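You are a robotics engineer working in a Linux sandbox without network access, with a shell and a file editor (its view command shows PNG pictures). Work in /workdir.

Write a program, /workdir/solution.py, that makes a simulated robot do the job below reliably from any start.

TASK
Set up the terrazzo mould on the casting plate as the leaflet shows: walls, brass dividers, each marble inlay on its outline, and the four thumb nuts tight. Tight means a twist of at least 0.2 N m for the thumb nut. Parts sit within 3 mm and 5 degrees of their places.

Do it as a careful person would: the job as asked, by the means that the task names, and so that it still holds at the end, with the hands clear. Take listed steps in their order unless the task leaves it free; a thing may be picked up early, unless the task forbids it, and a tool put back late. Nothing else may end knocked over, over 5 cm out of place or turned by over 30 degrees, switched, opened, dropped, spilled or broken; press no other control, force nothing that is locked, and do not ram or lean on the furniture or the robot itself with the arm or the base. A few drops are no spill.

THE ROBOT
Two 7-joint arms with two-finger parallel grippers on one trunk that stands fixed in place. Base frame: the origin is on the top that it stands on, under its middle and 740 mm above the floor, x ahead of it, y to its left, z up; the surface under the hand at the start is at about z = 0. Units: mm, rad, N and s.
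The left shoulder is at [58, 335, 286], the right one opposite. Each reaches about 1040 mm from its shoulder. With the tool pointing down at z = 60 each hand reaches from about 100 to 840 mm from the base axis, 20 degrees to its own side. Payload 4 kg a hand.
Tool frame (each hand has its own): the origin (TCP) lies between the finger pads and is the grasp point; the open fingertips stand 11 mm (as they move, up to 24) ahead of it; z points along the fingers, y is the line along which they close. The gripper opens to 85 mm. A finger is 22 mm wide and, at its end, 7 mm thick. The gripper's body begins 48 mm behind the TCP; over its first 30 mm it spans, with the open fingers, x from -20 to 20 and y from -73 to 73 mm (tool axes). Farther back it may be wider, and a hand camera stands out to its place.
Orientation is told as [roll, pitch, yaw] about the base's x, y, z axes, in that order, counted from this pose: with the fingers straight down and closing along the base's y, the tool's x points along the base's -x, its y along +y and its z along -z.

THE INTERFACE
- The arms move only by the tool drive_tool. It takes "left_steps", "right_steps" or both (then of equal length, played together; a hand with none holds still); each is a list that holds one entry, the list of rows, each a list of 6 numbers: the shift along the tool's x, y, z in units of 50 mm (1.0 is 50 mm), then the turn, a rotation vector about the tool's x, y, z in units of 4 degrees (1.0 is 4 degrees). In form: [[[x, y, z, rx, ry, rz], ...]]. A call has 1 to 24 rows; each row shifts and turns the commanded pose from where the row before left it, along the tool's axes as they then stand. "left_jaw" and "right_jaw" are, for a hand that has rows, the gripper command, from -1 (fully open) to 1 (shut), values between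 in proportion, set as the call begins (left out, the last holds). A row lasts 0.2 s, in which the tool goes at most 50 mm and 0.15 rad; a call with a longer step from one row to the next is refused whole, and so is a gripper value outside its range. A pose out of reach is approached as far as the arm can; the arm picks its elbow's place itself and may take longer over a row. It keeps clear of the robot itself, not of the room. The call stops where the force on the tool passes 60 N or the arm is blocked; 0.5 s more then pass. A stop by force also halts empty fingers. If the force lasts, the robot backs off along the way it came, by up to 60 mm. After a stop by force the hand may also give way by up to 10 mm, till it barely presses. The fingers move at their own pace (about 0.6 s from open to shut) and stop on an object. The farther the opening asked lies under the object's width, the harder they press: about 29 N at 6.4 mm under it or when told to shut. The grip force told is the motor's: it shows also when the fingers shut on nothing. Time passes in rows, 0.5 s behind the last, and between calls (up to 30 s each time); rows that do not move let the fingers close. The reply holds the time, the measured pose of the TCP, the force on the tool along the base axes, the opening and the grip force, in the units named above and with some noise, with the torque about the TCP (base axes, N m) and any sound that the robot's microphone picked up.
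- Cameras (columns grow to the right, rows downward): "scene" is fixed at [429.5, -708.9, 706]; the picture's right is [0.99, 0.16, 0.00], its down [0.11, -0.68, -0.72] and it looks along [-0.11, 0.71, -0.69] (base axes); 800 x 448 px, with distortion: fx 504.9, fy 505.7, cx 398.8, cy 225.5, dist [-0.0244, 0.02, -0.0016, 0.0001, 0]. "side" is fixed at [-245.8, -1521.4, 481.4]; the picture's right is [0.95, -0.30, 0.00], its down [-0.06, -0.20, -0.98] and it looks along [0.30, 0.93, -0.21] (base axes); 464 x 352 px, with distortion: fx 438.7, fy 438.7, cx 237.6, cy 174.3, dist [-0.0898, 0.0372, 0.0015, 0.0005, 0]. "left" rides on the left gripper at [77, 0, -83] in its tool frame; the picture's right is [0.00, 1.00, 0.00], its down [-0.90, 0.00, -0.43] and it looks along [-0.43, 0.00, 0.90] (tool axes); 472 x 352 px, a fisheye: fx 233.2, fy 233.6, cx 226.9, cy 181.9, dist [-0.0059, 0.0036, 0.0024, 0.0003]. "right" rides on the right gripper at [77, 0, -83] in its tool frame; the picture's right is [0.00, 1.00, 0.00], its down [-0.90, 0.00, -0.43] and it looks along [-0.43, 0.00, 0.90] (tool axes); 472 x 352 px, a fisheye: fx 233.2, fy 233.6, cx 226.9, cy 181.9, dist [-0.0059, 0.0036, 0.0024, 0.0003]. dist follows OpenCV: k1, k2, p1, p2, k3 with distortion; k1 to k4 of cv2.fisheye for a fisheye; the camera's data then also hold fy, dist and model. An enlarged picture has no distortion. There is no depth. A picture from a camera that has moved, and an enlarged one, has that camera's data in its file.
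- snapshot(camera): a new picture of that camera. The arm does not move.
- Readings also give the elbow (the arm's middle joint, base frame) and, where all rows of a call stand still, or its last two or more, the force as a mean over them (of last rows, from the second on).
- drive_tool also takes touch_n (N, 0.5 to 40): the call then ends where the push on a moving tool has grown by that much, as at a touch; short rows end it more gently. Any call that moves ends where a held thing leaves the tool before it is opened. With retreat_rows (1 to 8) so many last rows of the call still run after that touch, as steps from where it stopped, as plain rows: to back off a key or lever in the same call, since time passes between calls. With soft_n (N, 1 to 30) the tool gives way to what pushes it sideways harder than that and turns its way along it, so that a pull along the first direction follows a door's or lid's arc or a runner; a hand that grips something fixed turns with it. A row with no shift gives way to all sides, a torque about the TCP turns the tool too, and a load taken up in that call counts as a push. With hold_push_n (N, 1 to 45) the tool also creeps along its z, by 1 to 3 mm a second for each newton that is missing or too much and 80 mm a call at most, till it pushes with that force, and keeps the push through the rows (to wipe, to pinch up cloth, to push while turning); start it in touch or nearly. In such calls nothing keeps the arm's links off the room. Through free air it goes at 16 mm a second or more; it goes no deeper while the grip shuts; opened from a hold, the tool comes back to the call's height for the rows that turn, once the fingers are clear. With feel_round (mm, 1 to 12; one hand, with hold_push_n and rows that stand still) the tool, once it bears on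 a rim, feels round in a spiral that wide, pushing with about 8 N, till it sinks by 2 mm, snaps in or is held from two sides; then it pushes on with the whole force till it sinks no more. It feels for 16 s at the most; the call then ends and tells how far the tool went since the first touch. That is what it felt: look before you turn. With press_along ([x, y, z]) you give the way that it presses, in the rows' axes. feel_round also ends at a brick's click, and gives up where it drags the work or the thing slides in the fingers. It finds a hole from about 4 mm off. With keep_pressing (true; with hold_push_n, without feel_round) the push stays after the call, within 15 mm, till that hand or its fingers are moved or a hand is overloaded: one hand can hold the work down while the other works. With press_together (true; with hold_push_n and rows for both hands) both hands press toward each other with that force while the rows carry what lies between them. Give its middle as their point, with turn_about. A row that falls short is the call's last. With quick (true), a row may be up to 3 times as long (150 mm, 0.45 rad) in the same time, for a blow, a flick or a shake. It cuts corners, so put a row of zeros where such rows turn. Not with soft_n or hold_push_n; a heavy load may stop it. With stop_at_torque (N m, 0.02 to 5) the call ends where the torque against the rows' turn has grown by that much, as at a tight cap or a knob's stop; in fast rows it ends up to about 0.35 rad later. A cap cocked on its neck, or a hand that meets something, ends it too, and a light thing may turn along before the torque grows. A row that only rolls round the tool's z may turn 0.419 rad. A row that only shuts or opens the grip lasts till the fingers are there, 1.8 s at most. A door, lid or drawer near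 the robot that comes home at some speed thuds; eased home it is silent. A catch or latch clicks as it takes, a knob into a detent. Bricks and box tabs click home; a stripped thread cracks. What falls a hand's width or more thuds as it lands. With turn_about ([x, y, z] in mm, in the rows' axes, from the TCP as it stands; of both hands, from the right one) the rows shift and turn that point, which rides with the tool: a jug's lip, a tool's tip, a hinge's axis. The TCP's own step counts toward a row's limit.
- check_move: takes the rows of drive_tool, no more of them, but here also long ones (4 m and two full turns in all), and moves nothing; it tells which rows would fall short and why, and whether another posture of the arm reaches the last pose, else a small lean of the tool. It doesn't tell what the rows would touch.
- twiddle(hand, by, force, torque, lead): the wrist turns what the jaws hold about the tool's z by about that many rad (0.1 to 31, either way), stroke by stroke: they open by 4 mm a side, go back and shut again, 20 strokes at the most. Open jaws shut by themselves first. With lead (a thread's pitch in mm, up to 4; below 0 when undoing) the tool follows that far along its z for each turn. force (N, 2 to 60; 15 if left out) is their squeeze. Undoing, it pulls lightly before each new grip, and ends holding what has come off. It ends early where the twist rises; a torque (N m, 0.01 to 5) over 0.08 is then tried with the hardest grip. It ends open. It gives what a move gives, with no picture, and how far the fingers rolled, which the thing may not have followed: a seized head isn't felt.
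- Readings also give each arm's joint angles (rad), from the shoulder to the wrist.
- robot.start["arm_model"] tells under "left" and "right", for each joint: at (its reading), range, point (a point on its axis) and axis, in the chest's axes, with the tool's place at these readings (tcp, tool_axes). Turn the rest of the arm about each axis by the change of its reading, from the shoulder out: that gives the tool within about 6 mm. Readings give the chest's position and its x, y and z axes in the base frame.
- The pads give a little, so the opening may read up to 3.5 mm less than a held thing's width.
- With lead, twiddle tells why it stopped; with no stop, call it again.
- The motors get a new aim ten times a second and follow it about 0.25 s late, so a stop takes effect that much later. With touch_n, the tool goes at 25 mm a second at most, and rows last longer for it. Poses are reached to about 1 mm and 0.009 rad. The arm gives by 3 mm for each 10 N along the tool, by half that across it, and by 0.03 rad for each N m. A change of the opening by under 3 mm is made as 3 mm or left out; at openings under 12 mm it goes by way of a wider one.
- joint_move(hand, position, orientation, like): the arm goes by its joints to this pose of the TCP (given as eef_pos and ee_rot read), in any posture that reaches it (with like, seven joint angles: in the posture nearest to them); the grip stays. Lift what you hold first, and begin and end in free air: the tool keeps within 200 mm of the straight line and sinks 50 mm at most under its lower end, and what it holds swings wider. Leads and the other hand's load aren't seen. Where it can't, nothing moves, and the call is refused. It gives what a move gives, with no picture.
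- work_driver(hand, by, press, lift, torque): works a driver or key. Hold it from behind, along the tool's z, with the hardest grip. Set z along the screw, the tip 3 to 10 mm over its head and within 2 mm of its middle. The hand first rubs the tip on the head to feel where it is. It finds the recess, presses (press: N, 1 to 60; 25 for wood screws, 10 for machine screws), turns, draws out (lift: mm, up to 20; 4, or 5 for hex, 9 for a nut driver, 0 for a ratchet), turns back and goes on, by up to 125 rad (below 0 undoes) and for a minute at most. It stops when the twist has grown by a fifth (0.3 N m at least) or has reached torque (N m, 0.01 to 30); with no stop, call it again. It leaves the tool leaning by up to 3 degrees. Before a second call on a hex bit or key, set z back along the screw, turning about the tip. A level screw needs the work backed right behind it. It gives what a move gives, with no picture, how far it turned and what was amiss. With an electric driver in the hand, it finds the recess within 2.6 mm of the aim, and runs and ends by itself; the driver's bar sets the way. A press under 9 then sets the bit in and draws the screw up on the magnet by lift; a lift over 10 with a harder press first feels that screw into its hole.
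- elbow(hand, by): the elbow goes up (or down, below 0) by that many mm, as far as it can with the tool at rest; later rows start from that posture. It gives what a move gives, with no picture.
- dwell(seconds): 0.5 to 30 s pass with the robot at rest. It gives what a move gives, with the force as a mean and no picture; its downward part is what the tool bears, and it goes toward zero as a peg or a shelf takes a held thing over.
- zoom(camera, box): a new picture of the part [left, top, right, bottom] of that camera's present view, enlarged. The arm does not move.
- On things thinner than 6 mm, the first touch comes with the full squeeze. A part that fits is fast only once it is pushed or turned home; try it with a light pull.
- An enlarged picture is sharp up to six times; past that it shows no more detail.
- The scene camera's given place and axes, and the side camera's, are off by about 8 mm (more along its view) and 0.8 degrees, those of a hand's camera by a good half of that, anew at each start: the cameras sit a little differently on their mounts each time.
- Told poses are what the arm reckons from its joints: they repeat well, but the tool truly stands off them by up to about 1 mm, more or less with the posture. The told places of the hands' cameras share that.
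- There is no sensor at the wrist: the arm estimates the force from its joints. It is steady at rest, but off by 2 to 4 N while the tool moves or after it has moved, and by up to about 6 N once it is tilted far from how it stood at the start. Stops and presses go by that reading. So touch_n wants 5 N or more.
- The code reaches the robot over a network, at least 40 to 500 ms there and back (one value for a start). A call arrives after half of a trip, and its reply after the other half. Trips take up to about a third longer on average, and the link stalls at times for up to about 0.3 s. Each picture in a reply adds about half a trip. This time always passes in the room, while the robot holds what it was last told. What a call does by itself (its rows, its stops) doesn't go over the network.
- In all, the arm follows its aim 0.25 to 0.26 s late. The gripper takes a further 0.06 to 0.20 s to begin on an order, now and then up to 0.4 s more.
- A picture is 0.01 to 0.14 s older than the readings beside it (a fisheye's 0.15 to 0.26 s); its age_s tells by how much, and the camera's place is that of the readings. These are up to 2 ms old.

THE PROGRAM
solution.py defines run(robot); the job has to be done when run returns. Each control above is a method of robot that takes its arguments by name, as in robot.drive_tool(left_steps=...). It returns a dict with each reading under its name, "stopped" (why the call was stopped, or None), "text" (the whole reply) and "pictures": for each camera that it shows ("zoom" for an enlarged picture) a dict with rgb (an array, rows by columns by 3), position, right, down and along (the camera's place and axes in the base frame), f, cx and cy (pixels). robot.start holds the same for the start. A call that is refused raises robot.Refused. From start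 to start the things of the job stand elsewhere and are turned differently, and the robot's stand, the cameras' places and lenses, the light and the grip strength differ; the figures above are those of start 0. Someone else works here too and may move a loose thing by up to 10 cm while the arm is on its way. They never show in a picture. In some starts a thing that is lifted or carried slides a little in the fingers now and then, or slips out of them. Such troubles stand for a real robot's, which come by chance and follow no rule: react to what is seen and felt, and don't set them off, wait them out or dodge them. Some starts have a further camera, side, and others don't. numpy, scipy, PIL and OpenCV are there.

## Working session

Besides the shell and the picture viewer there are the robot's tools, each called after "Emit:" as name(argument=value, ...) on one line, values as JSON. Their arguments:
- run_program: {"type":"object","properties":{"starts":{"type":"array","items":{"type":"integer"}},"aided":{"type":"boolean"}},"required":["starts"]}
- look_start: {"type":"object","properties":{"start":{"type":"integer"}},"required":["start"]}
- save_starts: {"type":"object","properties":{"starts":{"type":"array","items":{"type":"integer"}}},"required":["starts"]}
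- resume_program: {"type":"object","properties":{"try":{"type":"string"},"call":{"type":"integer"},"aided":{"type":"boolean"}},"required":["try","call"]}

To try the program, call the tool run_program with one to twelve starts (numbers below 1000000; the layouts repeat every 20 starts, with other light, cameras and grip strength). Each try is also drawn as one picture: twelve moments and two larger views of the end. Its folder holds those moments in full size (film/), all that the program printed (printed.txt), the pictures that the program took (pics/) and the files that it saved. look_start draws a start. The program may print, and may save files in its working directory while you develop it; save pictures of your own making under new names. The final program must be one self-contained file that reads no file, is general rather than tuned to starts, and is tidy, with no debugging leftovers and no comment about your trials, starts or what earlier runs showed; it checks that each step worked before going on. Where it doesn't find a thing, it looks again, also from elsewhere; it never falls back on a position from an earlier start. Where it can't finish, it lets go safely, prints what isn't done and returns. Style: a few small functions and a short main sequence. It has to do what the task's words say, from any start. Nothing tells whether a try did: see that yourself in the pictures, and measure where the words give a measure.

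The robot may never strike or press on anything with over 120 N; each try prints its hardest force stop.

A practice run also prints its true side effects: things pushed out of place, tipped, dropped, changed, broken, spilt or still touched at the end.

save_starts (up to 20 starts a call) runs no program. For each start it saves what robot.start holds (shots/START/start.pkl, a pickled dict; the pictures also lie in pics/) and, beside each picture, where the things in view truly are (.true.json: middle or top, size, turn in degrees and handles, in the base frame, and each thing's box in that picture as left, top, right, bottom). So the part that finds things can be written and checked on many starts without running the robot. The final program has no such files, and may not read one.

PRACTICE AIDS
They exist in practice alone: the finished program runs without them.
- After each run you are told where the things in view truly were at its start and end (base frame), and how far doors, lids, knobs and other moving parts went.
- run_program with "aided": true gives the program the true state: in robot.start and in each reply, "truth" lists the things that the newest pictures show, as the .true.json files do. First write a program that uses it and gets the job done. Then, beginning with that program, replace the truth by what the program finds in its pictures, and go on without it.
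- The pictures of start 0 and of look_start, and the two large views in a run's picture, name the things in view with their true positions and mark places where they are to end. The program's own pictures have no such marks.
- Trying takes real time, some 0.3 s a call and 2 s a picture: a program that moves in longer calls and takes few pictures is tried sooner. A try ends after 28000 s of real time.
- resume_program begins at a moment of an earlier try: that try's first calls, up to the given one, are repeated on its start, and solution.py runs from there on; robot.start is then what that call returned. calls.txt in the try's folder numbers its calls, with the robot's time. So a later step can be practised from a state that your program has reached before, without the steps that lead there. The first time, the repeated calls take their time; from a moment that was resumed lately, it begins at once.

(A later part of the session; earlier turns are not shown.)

```bash
cd /workdir; cat src/5_*; cat src/6_*
```

```text
# ---------------------------------------------------------------- the arms

WRIST = 310.0                    # from the TCP back to the wrist's centre
HIGH = 320.0                     # a height of the TCP that clears all on the bench
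CARRY = 42.0                     # a load's height that clears a loose part wherever it stands
ROW = np.array([50.0] * 3 + [np.radians(4)] * 3)


@functools.cache
def hand_points(gap):
    return np.vstack([solid.skin(4 if solid.pose[2, 3] > -20 else 14) for solid in hand_solids(gap)])


def rows_along(poses):
    return [[float(value) for value in between(a, b) / ROW] for a, b in zip(poses, poses[1:])]


class Arm:
    """One arm. Its long moves are planned in polar terms round its own foot."""

    def __init__(self, robot, name, readings):
        self.robot, self.name, self.readings = robot, name, readings
        self.load = None         # the thing that it holds, with its pose in the tool frame
        self.mate = None         # the other arm
        model = robot.start["arm_model"][name]
        self.shoulder = np.r_[model["point"][0][:2], 0] + robot.start["chest position"]
        self.swing_sense = np.sign(model["axis"][0][2])
        self.roll_sense = np.sign(np.dot(model["axis"][6], model["tool_axes"][2]))
        self.side = np.sign(self.shoulder[1])
        self.column = post(50, 0, 340, *self.shoulder[:2])
        self.lens = robot.start["pictures"][name]
        self.camera = Camera(inverse(self.pose) @ told_pose(self.lens))
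        self.rest = frame(110, self.side * 630, HIGH, self.side * PI / 2) @ DOWN

    def reading(self, what):
        return self.readings[f"{self.name}_{what}"]

    @property
    def pose(self):
        pose = frame(*self.reading("eef_pos"))
        pose[:3, :3] = Rotation.from_euler("xyz", self.reading("ee_rot")).as_matrix() * [-1, 1, -1]
        return pose

    @property
    def gap(self):
        return float(np.clip(self.reading("finger_gap"), 0, 85))

    @property
    def held(self):
        return Thing(self.load.kind, self.pose @ self.load.pose)

    @property
    def solids(self):
        return [solid.moved(self.pose) for solid in hand_solids(self.gap)] + (self.held.solids if self.load else [])

    @property
    def wound(self):
        """Whether the upper arm has turned so far about itself that the first joint may run into its end."""
        return abs(self.reading("joint angles")[2]) > 1.2 and not self.load

    def ask(self, control, **arguments):
        try:
            return getattr(self.robot, control)(**arguments)
        except self.robot.Refused as refusal:
            raise Trouble(f"{control} was refused: {refusal}") from refusal

    def call(self, control, **arguments):
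        """Runs a control that moves the arm, and checks that the load is still there."""
        reply = self.ask(control, **arguments)
        self.readings.update(reply)
        if self.load and self.gap < self.load.kind.half[1]:
            lost, self.load = self.held, None
            raise Trouble(f"the {lost.kind.name} slipped out", lost)
        return reply

    def drive(self, poses, **options):
        """Goes through the poses; tells why it was stopped, if it was."""
        rows = rows_along([self.pose, *poses])
        for first in range(0, len(rows), 24):
            stopped = self.call("drive_tool", **{self.name + "_steps": [rows[first:first + 24]]}, **options)["stopped"]
            if stopped:
                return stopped
        return None

    def line(self, goal, step=30.0, **options):
        start, twist = self.pose, between(self.pose, goal)
        count = int(max(norm(twist[:3]) / step, norm(twist[3:]) / 0.1)) + 1
        return self.drive([start @ motion(twist * share) for share in np.linspace(0, 1, count + 1)[1:]] + [goal], **options)

    def move(self, goal, step=30.0):
        """A straight move that has to get through."""
        self.expect(goal, self.line(goal, step))

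    def expect(self, goal, stopped):
        if stopped or norm(between(self.pose, goal)[:3]) > 10:
            raise Trouble(stopped or "the arm fell short")

    def settle(self, goal):
        """Works off what is left of the error, down to the smallest step that the arm makes."""
        for _ in range(4):
            error = between(self.pose, goal)
            large = np.abs(error) > [0.5, 0.5, 0.8, 0.007, 0.007, 0.005]
            if not large.any():
                return
            self.move(self.pose @ motion(error * np.where(large, 0.8, 0.2)))

    def unwind(self):
        joints = self.reading("joint angles")
        like = [self.swing_sense * self.polar(self.pose)[1], 0, 0, joints[3], 0, *joints[5:]]
        self.call("joint_move", hand=self.name, position=self.reading("eef_pos"), orientation=self.reading("ee_rot"),
                  like=[float(angle) for angle in like])

    def holding(self, pose):
        """The tool's pose that brings the load to this pose."""
        return pose @ inverse(self.load.pose)

    def open_to(self, gap):
        self.drive([self.pose], **{self.name + "_jaw": float(np.clip(1 - gap / 42.5, -1, 1))})

    def polar(self, pose):
        """The wrist's radius and bearing, the TCP's height, and the tool's spin and lean against that bearing."""
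        wrist = (apply(pose, [0, 0, -WRIST]) - self.shoulder)[:2]
        bearing = np.arctan2(wrist[1], wrist[0])
        local = frame(yaw=-bearing) @ pose
        lean = unit(np.array([local[1, 2], -local[0, 2], 0])) * np.arccos(np.clip(-local[2, 2], -1, 1))
        return np.r_[norm(wrist), bearing, pose[2, 3], heading(motion(np.r_[0, 0, 0, -lean]) @ local), lean[:2]]

    def unpolar(self, values):
        radius, bearing, height, spin = values[:4]
        pose = frame(yaw=bearing) @ motion(np.r_[0, 0, 0, values[4:], 0]) @ frame(yaw=spin) @ DOWN
        pose[:3, 3] = *(apply(frame(*self.shoulder, bearing), [radius, 0, 0]) + WRIST * pose[:3, 2])[:2], height
        return pose

    def stretch(self, pose):
        return norm(apply(pose, [0, 0, -WRIST]) - self.shoulder)

    def strain(self, pose):
        """How awkward the pose is: 0 at ease, infinite out of reach."""
        stretch = self.stretch(pose)
        if not 262 < stretch < 715:
            return np.inf
        radius, bearing, _, spin = np.abs(self.polar(pose)[:4])
        if radius < 200 or bearing > 2.6 or spin > 2.75:
            return np.inf
        return max(0, 300 - stretch, stretch - 620) / 40 + max(0, spin - 2.3) * 4 + stretch / 2000

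    def route(self, goal, solids, lowest=0.0):
        """The lowest way to the goal on which the hand and its load keep clear of the solids."""
        start, end = self.polar(self.pose), self.polar(goal)
        roll = self.roll_sense * self.reading("joint angles")[6]
        start[3] = wrap(start[3] + roll) - roll
        body, solids = hand_points(self.gap)[::2], [*solids, *self.mate.solids]
        if self.load:
            skin = apply(self.load.pose, self.load.kind.skin)
            body = np.vstack([body, skin, skin + np.outer(np.abs(skin[:, 0]), [0, 0, 0.07])])
            lowest = max(lowest, start[2] + CARRY - apply(self.pose, skin)[:, 2].min())
        margin = min(12, *(clearance(apply(pose, body), solids) - 1.5 for pose in (self.pose, goal)))
        low = max(lowest, min(start[2], end[2]))
        for height in np.arange(low, max(low, HIGH) + 40, 25):
            for radius in (None, 400, 265):
                keys = np.array([start, start, start, end, end, end])
                keys[1:5, 2] = np.maximum(keys[1:5, 2], height)
                keys[2:4, 0] = radius or keys[2:4, 0]
                poses = [pose for a, b in zip(keys, keys[1:]) for pose in self.sweep(a, b)]
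                if all(250 < self.stretch(pose) < 728 for pose in poses):
                    if clearance(np.array([apply(pose, body) for pose in poses]), solids) > margin:
                        return poses[1::2] + [goal]
        return None

    def sweep(self, a, b):
        """Poses between two sets of polar values, two to a row, with a pause at the end."""
        change = np.abs(b - a)
        length = norm([change[0], change[1] * max(a[0], b[0]), change[2]]) + norm(change[4:]) * WRIST
        count = np.ceil(max(length / 38, (abs(b[1] + b[3] - a[1] - a[3]) + norm(change[4:])) / 0.13) - 1e-9)
        return [self.unpolar(a + (b - a) * min(1, k / (2 * count))) for k in range(1, 2 * int(count) + 3) if count]

    def reaches(self, poses):
        poses = poses[:-2][::len(poses) // 20 + 1] + poses[-2:]
        reply = self.ask("check_move", **{self.name + "_steps": [rows_along([self.pose, *poses])]})
        return "fall short" not in reply["text"]

    def follow(self, route):
        if not route:
            raise Trouble("the arm has no clear way")
        self.expect(route[-1], self.drive(route))

    def travel(self, goal, solids, lowest=0.0):
        self.follow(self.route(goal, solids, lowest))

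    def view(self, box):
        """An enlarged picture of a part of the hand camera's view."""
        box = np.clip(box, 0, self.lens["rgb"].shape[1::-1] * 2)
        picture = self.ask("zoom", camera=self.name, box=[int(side) for side in box])["pictures"]["zoom"]
        return View(picture, self.camera, self.pose, self.gap)

    def view_of(self, points):
        local = apply(inverse(self.pose @ self.camera.mount), points)
        angle = np.minimum(np.arctan2(norm(local[:, :2]), local[:, 2]), 0.8)
        pixels = unit(local[:, :2]) * angle[:, None] * self.lens["f"] + (self.lens["cx"], self.lens["cy"])
        pixels = np.clip(pixels, 20, np.array(self.lens["rgb"].shape[1::-1]) - 20)
        return self.view(np.r_[pixels.min(0) - 20, pixels.max(0) + 20])

    def wide_views(self):
        return [self.view(box) for box in ([50, 45, 240, 235], [214, 45, 404, 235])]


# ---------------------------------------------------------------- choosing how to take a thing

RELAY = 8.0                      # the cost of setting a thing down on the way
OFFSETS = {SIDE_WALL: (0, 25, 45, 70), END_WALL: (0, 20, 45), LONG_DIVIDER: (0, 25, 45, 75), SHORT_DIVIDER: (0, 20, 40)}
DEPTHS = ((18, 0), (13, 0.3), (9.5, 1), (7, 2), (5.5, 3))    # how far the fingertips reach down a thing, and the cost


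@dataclass(eq=False)
class Plan:
    cost: float
    arm: Arm
    thing: Thing
    pose: np.ndarray             # the thing's, turned so that the fingers close along its y
    grip: np.ndarray             # the tool's pose in that frame
    opening: float
    way: np.ndarray              # from the grasp to the place from which the hand looks and comes
    target: np.ndarray = None    # None: the thing has to be set down and taken anew

    @property
    def grasp(self):
        return self.pose @ self.grip

    @property
    def hover(self):
        return frame(*self.way) @ self.grasp


def width_of(kind):
    return 2 * kind.half[1]


def release_gap(kind):
    return max(13.0, width_of(kind) + 3.6)


def grip_on(kind, offset, depth, spin, pitch=0, roll=0):
    return (frame(offset, 0, kind.height - depth + 5) @ spin @ DOWN @ turn(0, np.radians(roll))
            @ turn(1, np.radians(pitch)) @ frame(z=5 - tip_reach(width_of(kind))))


def lowest_of(kind, grip):
    """The height of the hand's lowest point when it holds the thing with this grip."""
    return apply(grip, hand_points(width_of(kind)))[:, 2].min()


def both_ways(offsets):
    return sorted({sign * offset for offset in offsets for sign in (1, -1)})


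def upright_grips(kind):
    rolls = (0, 12, -12, 24, -24) if kind in (SIDE_WALL, END_WALL, LONG_DIVIDER) else (0,)
    spins = HALF_TURNS if kind.symmetry == 1 else HALF_TURNS[:1]
    for offset, (depth, cost), spin, pitch, roll in itertools.product(
            both_ways(OFFSETS.get(kind, (0,))), DEPTHS, spins, range(-60, 61, 15), rolls):
        if depth <= kind.height - 6:
            lean = RELAY + abs(pitch) / 15 + abs(roll) / 2 if pitch or roll else 0
            yield cost + (offset / 30) ** 2 + (offset < 0) + lean, grip_on(kind, offset, depth, spin, pitch, roll)


def edge_grips(kind):
    """Grips on a long part that lies flat. They lean outward: only a finger's corner gets a hold on a divider."""
    for offset, spin, pitch in itertools.product(both_ways((4, 15, 30, 45)), HALF_TURNS, both_ways((12, 25))):
        grip = grip_on(kind, offset, min(13, kind.height), spin, pitch)
        if grip[0, 2] * offset < 0:
            yield abs(offset) / 15 + abs(pitch) / 10, raised(grip, max(0, 1.2 - lowest_of(kind, grip)))


def waist_grips(kind):
    """Grips across the axis of a small fallen part; the cheap ones lean so that they can right it."""
    waist = apply(kind.rest, np.outer(np.linspace(8 if kind.part is NUT else 1, kind.part.height - 1, 12), [0, 0, 1]))
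    for offset, (depth, _), spin, pitch in itertools.product(both_ways((0, 1.5, 3.5, 6)), DEPTHS, HALF_TURNS, range(-60, 61, 15)):
        grip = grip_on(kind, offset, depth, spin, pitch)
        grip = raised(grip, max(0, 2 - lowest_of(kind, grip)))
        x, _, z = apply(inverse(grip), waist).T
        covered = np.mean((np.abs(x) < 9) & (z < tip_reach(width_of(kind)) - 1.5))
        if covered > 0.4:
            slant = -apply(grip, [77, 0, -83])[2] / 60
            yield 2 + 4 * (1 - covered) + slant + RELAY * (not rights(kind, grip)), grip


def righted(thing):
    """The fallen thing in the frame that it has once it is righted."""
    kind = thing.kind
    return Thing(kind.righted, thing.pose @ kind.rest @ inverse(kind.righted.rest))


def rights(kind, grip):
    """Whether the hand stays off the bench as it stands the fallen thing up with this grip."""
    tool = inverse(righted(Thing(kind, frame())).pose) @ grip
    return tool[2, 2] < -0.45 and lowest_of(kind, tool) > 2


@functools.cache
def grips_of(kind):
    """The tool's possible poses in the thing's frame, each with its cost, the cheapest first."""
    grips = upright_grips if not kind.righted else waist_grips if kind.small else edge_grips
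    return sorted(grips(kind), key=lambda grip: grip[0])


def crowding(room):
    return np.inf if room < 1.0 else 0.7 * max(0, 6 - room)


def best_target(arm, kind, grip, target, solids):
    """The cost and the best of the alike ways round in which the arm can set the thing at the target."""
    if kind.righted or grip[2, 2] > -0.999:
        return 0, None
    hand, options = apply(grip, hand_points(release_gap(kind))), [(np.inf, None)]
    for pose in (target @ spin for spin in kind.turns):
        strain = max(arm.strain(raised(pose @ grip, height)) for height in (0, 60))
        if strain < np.inf:
            options.append((strain + crowding(clearance(apply(pose, hand), solids)), pose))
    cost, pose = min(options, key=lambda option: option[0])
    return RELAY if pose is None else cost, pose


def approaches(arm, thing, grip, solids):
    """The ways in which the arm can come at the thing with this grip, each with its cost and opening."""
    kind, grasp = thing.kind, thing.pose @ grip
    upright = grasp[2, 2] < -0.999
    for direction in [np.array([0, 0, 1.0])] + ([] if upright else [-grasp[:3, 2]]):
        way = direction * (50 + 0.6 * kind.half[0])
        strain = max(arm.strain(grasp), arm.strain(frame(*way) @ grasp))
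        if strain == np.inf or not upright and clearance(apply(frame(*way / 5) @ thing.pose, kind.skin), solids) < 1:
            continue
        steps = np.outer((0, 0.2, 0.4, 0.7, 1), way)[:, None]
        for spare in (15, 8):
            opening = max(13, width_of(kind) + spare)
            hand = apply(grasp, hand_points(opening))
            if upright or clearance(hand + steps, thing.solids) > 1:
                cost = crowding(clearance(hand, solids))
                if cost < np.inf:
                    yield strain + max(cost, crowding(clearance(hand + steps[1:], solids))) + 0.1 * (15 - spare), opening, way


def plans_for(arms, thing, target, solids, ceiling=np.inf):
    """Plans to take the thing to the target or at least to pick it up, the cheapest first."""
    kind, waiting = thing.kind, []
    for grip_cost, grip in grips_of(kind):
        waiting.sort(key=lambda plan: plan.cost)
        while waiting and waiting[0].cost <= grip_cost + 1:
            yield waiting.pop(0)
        if grip_cost >= ceiling:
            break
        for arm in arms:
            end_cost, end = best_target(arm, kind, grip, target, solids)
            for pose in (thing.pose @ spin for spin in kind.turns):
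                trip = min(0.8, norm(between(arm.pose, raised(pose @ grip, 50)) / [400, 400, 400, 3, 3, 3]))
                waiting += [Plan(grip_cost + end_cost + trip + cost, arm, thing, pose, grip, opening, way, end)
                            for cost, opening, way in approaches(arm, Thing(kind, pose), grip, solids) if cost < np.inf]
    yield from sorted(waiting, key=lambda plan: plan.cost)


def ways_out(thing, solids):
    """The level shifts along which a hemmed-in thing slides till a stretch of it has room for the fingers, the best first."""
    kind, foot = thing.kind, apply(thing.pose, thing.kind.skin)
    foot[:, 2] = foot[:, 2].min() + 3
    stretches = [foot[np.abs(kind.skin[:, 0] - x) < 25] for x in both_ways((0, min(45, 0.7 * kind.half[0])))]
    solids = [solid for solid in solids if apply(solid.pose, grid(*np.outer(solid.half, (-1, 1))))[:, 2].max() > foot[0, 2] + 1]

    def room(shift):
        return min(25, max(clearance(stretch + shift, solids) for stretch in stretches))

    tightest, present, options = clearance(foot, solids), room(0), []
    for angle in heading(thing.pose) + np.arange(48) * PI / 24:
        for length in np.r_[3:30:3, 30:90 if kind.small else 300:10]:
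            shift = length * frame(yaw=angle)[:3, 0]
            if clearance(foot + shift, solids) < min(0, tightest) - 1:
                break
            options.append((room(shift) - present - 0.03 * length, shift))
    return [shift for gain, shift in sorted(options, key=lambda option: -option[0]) if gain > 1]


def pressing(arms, thing, shift, solids):
    """The arm and the tool's pose for pressing on top of the thing all along the shift, if there are any."""
    kind, axis, options = thing.kind, np.argmax(np.abs(thing.pose[2, :3])), []
    top = apply(thing.pose, [0, 0, kind.half[2]]) + [0, 0, kind.half[axis] / abs(thing.pose[2, axis])]
    steps = np.outer(np.linspace(0, 1, int(norm(shift) / 20) + 3), shift)
    for arm, ahead, spin in itertools.product(arms, (0, 3), heading(thing.pose) + np.arange(24) * PI / 12):
        pose = frame(*top + ahead * unit(shift), spin) @ DOWN @ frame(z=-tip_reach(0))
        strain = max(arm.strain(frame(*way) @ pose) for way in ((0, 0, 40), *steps))
        if strain < np.inf:
            room = clearance(apply(pose, hand_points(0)) + steps[:, None] + (0, 0, 0.5), solids)
            options.append((strain + crowding(room) + 0.1 * ahead, arm, pose))
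    return [(arm, pose) for cost, arm, pose in heapq.nsmallest(1, options, key=lambda option: option[0]) if cost < np.inf]


def best_drag(arms, thing, target, solids):
    """The arm, its pose and the shift that draw the thing out; if that can be, to where it can be picked up."""
    drags = ((*press, shift) for shift in ways_out(thing, solids)[:150] for press in pressing(arms, thing, shift, solids))
    drags = list(itertools.islice(drags, 20))
    if not drags:
        raise Trouble(f"there is no way to take the {thing.kind.name}")
    return max(drags, key=lambda drag: any(plans_for(arms, Thing(thing.kind, frame(*drag[2]) @ thing.pose), target, solids)))


def free_spot(arm, target, solids):
    """A place on the bench for the arm's load; if there is one, a place from which it can go on to the target."""
    kind, grip = arm.load.kind, inverse(arm.load.pose)
    spots = [frame(x, y, 0, yaw) for x, y, yaw in grid(np.arange(160, 600, 40), np.arange(-440, 441, 40), np.arange(12) * PI / 6)]
    spots = [spot for spot in spots if max(arm.strain(raised(spot @ grip, height)) for height in (0, 80)) < 1.5]
    spots.sort(key=lambda spot: norm((spot - arm.pose)[:2, 3]) + norm((spot - target)[:2, 3]) + 20 * norm(between(arm.pose, spot @ grip)[3:]))
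    hand, others = apply(grip, hand_points(release_gap(kind) + 10)), [solid for solid in solids if solid is not TABLE]

    def leads_on(spot):
        plan = next(plans_for([arm, arm.mate], Thing(kind, spot), target, solids, RELAY), None)
        return plan and (plan.target is not None or kind.righted)

    for room, test in ((35, leads_on), (15, leads_on), (8, np.any)):
        roomy = [spot for spot in spots if clearance(apply(spot, kind.skin), others) > room and clearance(apply(spot, hand), others) > 10]
        for spot in filter(test, roomy[:20] + roomy[20::len(roomy) // 40 + 1]):
            return spot
    raise Trouble(f"no room to set down the {kind.name}")


def meetings(giver, load):
    """The two tools' poses for handing the load over, aslant above the bench, the easiest first."""
    taker, held_at, options = giver.mate, inverse(load.pose)[0, 3], []
    offset = -np.sign(held_at) * np.clip(62 - abs(held_at), 0, load.kind.half[0] - 21)
    for (x, y, yaw, roll), spin in itertools.product(grid((330, 400), (0, 70, -70), np.arange(24) * PI / 12, (-PI / 4, PI / 4)), HALF_TURNS):
        pose = frame(x, y, 190, yaw) @ turn(0, roll)
        give, take = pose @ inverse(load.pose), pose @ grip_on(load.kind, offset, 11, spin)
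        if give[2, 2] < -0.4:
            apart = giver.side * (take[1, 2] - give[1, 2])
            options.append((giver.strain(give) + taker.strain(take) + taker.strain(take @ frame(z=-70)) - 3 * apart, give, take))
    return [(give, take) for cost, give, take in sorted(options, key=lambda option: option[0]) if cost < np.inf]
```

```bash
cd /workdir; cat src/7_*
```

```text
# ---------------------------------------------------------------- keeping track of the bench

class Bench:
    """The arms, and what is known of the things round them."""

    def __init__(self, robot):
        readings = dict(robot.start)
        self.arms = left, right = [Arm(robot, name, readings) for name in ("left", "right")]
        left.mate, right.mate = right, left
        self.plate = None
        self.furniture, self.loose, self.placed = [], [], []
        self.doubted = []        # things seen from afar that a close look didn't bear out
        self.setbacks = []       # plans that didn't work for the part now in turn
        self.lost = None         # the part that went missing last, as it lay before
        self.vain_searches = 0

    @property
    def things(self):
        return self.furniture + self.loose + self.placed

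    def solids(self, but=None):
        return [TABLE, *TRUNK, *(arm.column for arm in self.arms), *solids_of(thing for thing in self.things if thing is not but)]

    def missing(self, kind):
        return kind.count - sum(thing.kind.part is kind for thing in self.loose + self.placed)

    def vacant(self, places):
        return [(kind, place) for kind, place in places
                if not any(thing.kind is kind and norm(between(self.plate @ place, thing.pose)[:3]) < 5 for thing in self.placed)]

    def on_plate(self, thing):
        return clearance(apply(thing.pose, thing.kind.skin) * [1, 1, 0], Thing(PLATE, self.plate).solids) < 0.5

    def park(self, arm):
        if norm(between(arm.pose, arm.rest)[:3]) > 15:
            arm.travel(arm.rest, self.solids(), lowest=150 if self.furniture else HIGH)
        if arm.wound:
            arm.unwind()

    def make_way(self, arm):
        self.park(arm.mate)
        if arm.wound:
            self.park(arm)

    def visit(self, arm, pose):
        self.make_way(arm)
        arm.travel(pose, self.solids(), lowest=0 if self.furniture else HIGH)

    def belief(self, thing):
        """A found thing's score, less what speaks against it. A fallen wall's top is told by how it pointed before."""
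        doubts = sum(old.kind is thing.kind and norm(between(old.pose, thing.pose)[:3]) < 8 for old in self.doubted)
        if thing.kind.righted in WALLS and self.lost and self.lost.kind.part is thing.kind.part:
            doubts += thing.lengthwise @ self.lost.lengthwise < 0
        return thing.score - 0.1 * doubts

    def enter(self, found):
        """Notes the likeliest of the things found, as far as such parts are missing. A nut isn't placed by its looks."""
        for thing in sorted(found, key=self.belief, reverse=True):
            if self.belief(thing) > SURE and self.missing(thing.kind.part) > 0 and room_along(thing, solids_of(self.loose + self.placed)) > 4:
                homes = [self.plate @ place @ spin for kind, place in self.vacant(PLACES) if kind is thing.kind is not NUT for spin in kind.turns]
                homes = [Thing(thing.kind, home) for home in homes if sits_at(thing, home)]
                self.placed += homes[:1]
                self.loose += [] if homes else [thing]

    def find_level(self, views, part, any_way):
        """The ways in which the part may stand, or with any_way also lie, on the bench, the rack or the plate."""
        stands = [(kind, floor) for kind in [part] + lies_of(part) for floor in (0, PLATE_TOP)] if any_way else [(part, 0)]
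        stands += [(part, RACK.height)] * (part in DIVIDERS)
        return [thing for kind, floor in stands for thing in find(views, kind, floor, self.solids())]

    def doubt(self, thing):
        self.loose.remove(thing)
        self.doubted.append(thing)

    def review(self, views):
        """Corrects the loose things that these views show, and forgets those that are gone."""
        for thing in list(self.loose):
            solids = self.solids(but=thing)
            if share_in_view(views, thing, solids) > 0.5:
                kind = thing.kind
                ways = [frame()] if kind.righted in WALLS else spins_of(kind, PI)
                along = 1 if self.on_plate(thing) and not kind.small else 8      # the mould's edges may pass for its ends
                seen = best(examine(views, kind, thing.pose @ way, [along, 8, 0, 0, 0, 8 / kind.half[0]], solids, 0.65) for way in ways)
                if seen.score < SURE * 0.8:
                    self.doubt(thing)
                else:
                    thing.pose = seen.pose

    def mould(self):
        """The plate with its walls and dividers, as one thing to look for."""
        parts = [Thing(thing.kind, inverse(self.plate) @ thing.pose) for thing in self.placed]
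        edges = [moved_edges(part.pose, part.kind.edges) for part in parts if not part.kind.small]
        return Kind("mould", "white", PLATE.outline, 0, 2, 1, np.vstack([PLATE.edges, *edges]), core=solids_of(parts))

    def sight_place(self, views, target, solids):
        """The pose of a place on the plate as these views have it."""
        seen = fit(views, self.mould(), self.plate, [3, 3, 0, 0, 0, 0.012], solids)
        if seen.score < 0.3:
            raise Trouble("the plate isn't seen")
        return seen.pose @ inverse(self.plate) @ target

    def check(self, views):
        """Strikes off the walls, dividers and inlays that views from several sides don't show in their places."""
        shown = [thing for thing in self.placed if thing.kind is not NUT
                 and sum(share_in_view([view], thing, self.solids(but=thing)) for view in views) > 1.2]
        with contextlib.suppress(Trouble):
            shift = self.sight_place(views, frame(), ())
            for thing in shown:
                if seen_off(views, Thing(thing.kind, shift @ thing.pose), self.solids(but=thing), SURE) > 2.5:
                    self.placed.remove(thing)


def station(arm, x, y, spin):
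    return frame(x, arm.side * y, HIGH, arm.side * spin) @ DOWN


def survey(bench, spin):
    views = []
    for arm in bench.arms:
        for x, y in ((380, 480), (340, 240), (400, 0)):
            bench.visit(arm, station(arm, x, y, spin))
            views += arm.wide_views()
    return views


def learn_camera(bench, arm, plate):
    """Calibrates the hand's camera on the plate's outlines; gives the plate's pose."""
    bearing, views = arm.polar(plate @ DOWN)[1], []
    marks = apply(plate, grid([-110, 110], [-50, 50], [0]))
    for spin, height, ahead in ((2.3, 200, -60), (1.5, 120, -20), (0.8, 200, 20), (-0.8, 200, 20), (-1.5, 120, -20), (-2.3, 200, -60)):
        pose = frame(*plate[:2, 3], height, bearing + spin) @ frame(ahead) @ DOWN
        pose = arm.unpolar(np.minimum(arm.polar(pose), [620, *[np.inf] * 5]))
        bench.park(arm.mate)
        arm.travel(pose, bench.solids(), lowest=0 if views else HIGH)
        arm.move(pose)
        views.append(arm.view_of(marks))
    return calibrate(arm.camera, views, plate)


def find_bearings(bench, views):
    """Finds the plate, learns the cameras on it and notes the furniture."""
    guess = find_plate(views)
    poses = [learn_camera(bench, arm, guess) for arm in bench.arms[::-1]]
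    bench.plate = poses[0] @ motion(between(*poses) / 2)
    bench.furniture = [Thing(PLATE, bench.plate)]
    bench.furniture += find_furniture(views, bench.plate, bench.solids())


def look_round(bench):
    """Looks the bench over and notes where things stand; from other sides too, as long as one is missing."""
    views = []
    for spin in (PI / 2, 0.4, -0.8):
        with contextlib.suppress(Trouble):
            views += survey(bench, spin)
            if not bench.furniture:
                find_bearings(bench, views)
            for part in filter(bench.missing, PARTS):
                bench.enter(bench.find_level(views, part, any_way=False))
        if not any(map(bench.missing, PARTS)):
            return
    if not bench.furniture:
        raise Trouble("the casting plate isn't found")


def lookout(bench, point, height, spin):
    """The handiest arm and pose from which to look down on the point, if there is any."""
    stops = [(arm, frame(*point[:2], height + rise, spin + swing) @ frame(-back) @ DOWN, abs(back) + rise + 30 * abs(swing))
             for arm in bench.arms for back, rise, swing in grid((0, 50, -50, 100), (0, 70), (0, 0.6, -0.6))]
    stops = [(cost + norm(between(arm.pose, pose)[:3]) / 4, arm, pose) for arm, pose, cost in stops
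             if arm.strain(pose) < 2 and clearance(apply(pose, hand_points(85)), bench.solids()) > 20]
    return [stop[1:] for stop in heapq.nsmallest(1, stops, key=lambda stop: stop[0])]


def look_from(bench, arm, pose):
    with contextlib.suppress(Trouble):
        bench.visit(arm, pose)
    arm.open_to(85)
    return arm.wide_views()


def look_closer(bench, point, height):
    """Looks at the point from three sides, which shows the parts near it however they lie."""
    views = [view for spin in (-2.1, 0, 2.1) for stop in lookout(bench, point, height, spin) for view in look_from(bench, *stop)]
    if views:
        bench.check(views)
        bench.review(views)
        for part in filter(bench.missing, PARTS):
            alike = solids_of(thing for thing in bench.things if thing.kind.colour == part.colour)
            bench.enter(bench.find_level(views, part, any_way=True) + find_leaning(views, part, bench.solids(), alike))


def look_over(bench, arm, spin):
    """Looks for the missing parts on the arm's half of the bench."""
    stops = [station(arm, x, y, spin) for x, y in ((330, 110), (560, 330), (330, 560), (480, 60))]
    views = [view for stop in stops if arm.strain(stop) < np.inf for view in look_from(bench, arm, stop)]
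    for part in filter(bench.missing, PARTS):
        bench.enter(bench.find_level(views, part, any_way=True))


def look_for(bench, part):
    """Looks from one place after another, first where it was lost, till a missing part of the kind is found."""
    low, wanted = 140 + part.half[0] / 2, bench.missing(part)
    points = [apply(thing.pose, [x, 0, 0]) for thing in bench.furniture for x in {PLATE: (-70, 70), RACK: (0,)}.get(thing.kind, ())]
    looks = [(look_over, arm, spin) for spin in (0.3, -1.2, 2.2) for arm in bench.arms]
    looks[2:2] = [(look_closer, point, low) for point in points]
    if bench.lost and bench.lost.kind.part is part:
        looks[:0] = [(look_closer, bench.lost.pose[:3, 3], height) for height in (low, 290)]
    for look, *where in looks:
        look(bench, *where)
        if bench.missing(part) < max(1, wanted):
            return
    bench.doubted.clear()
    bench.vain_searches += 1
    raise Trouble(f"a {part.name} isn't found")
```

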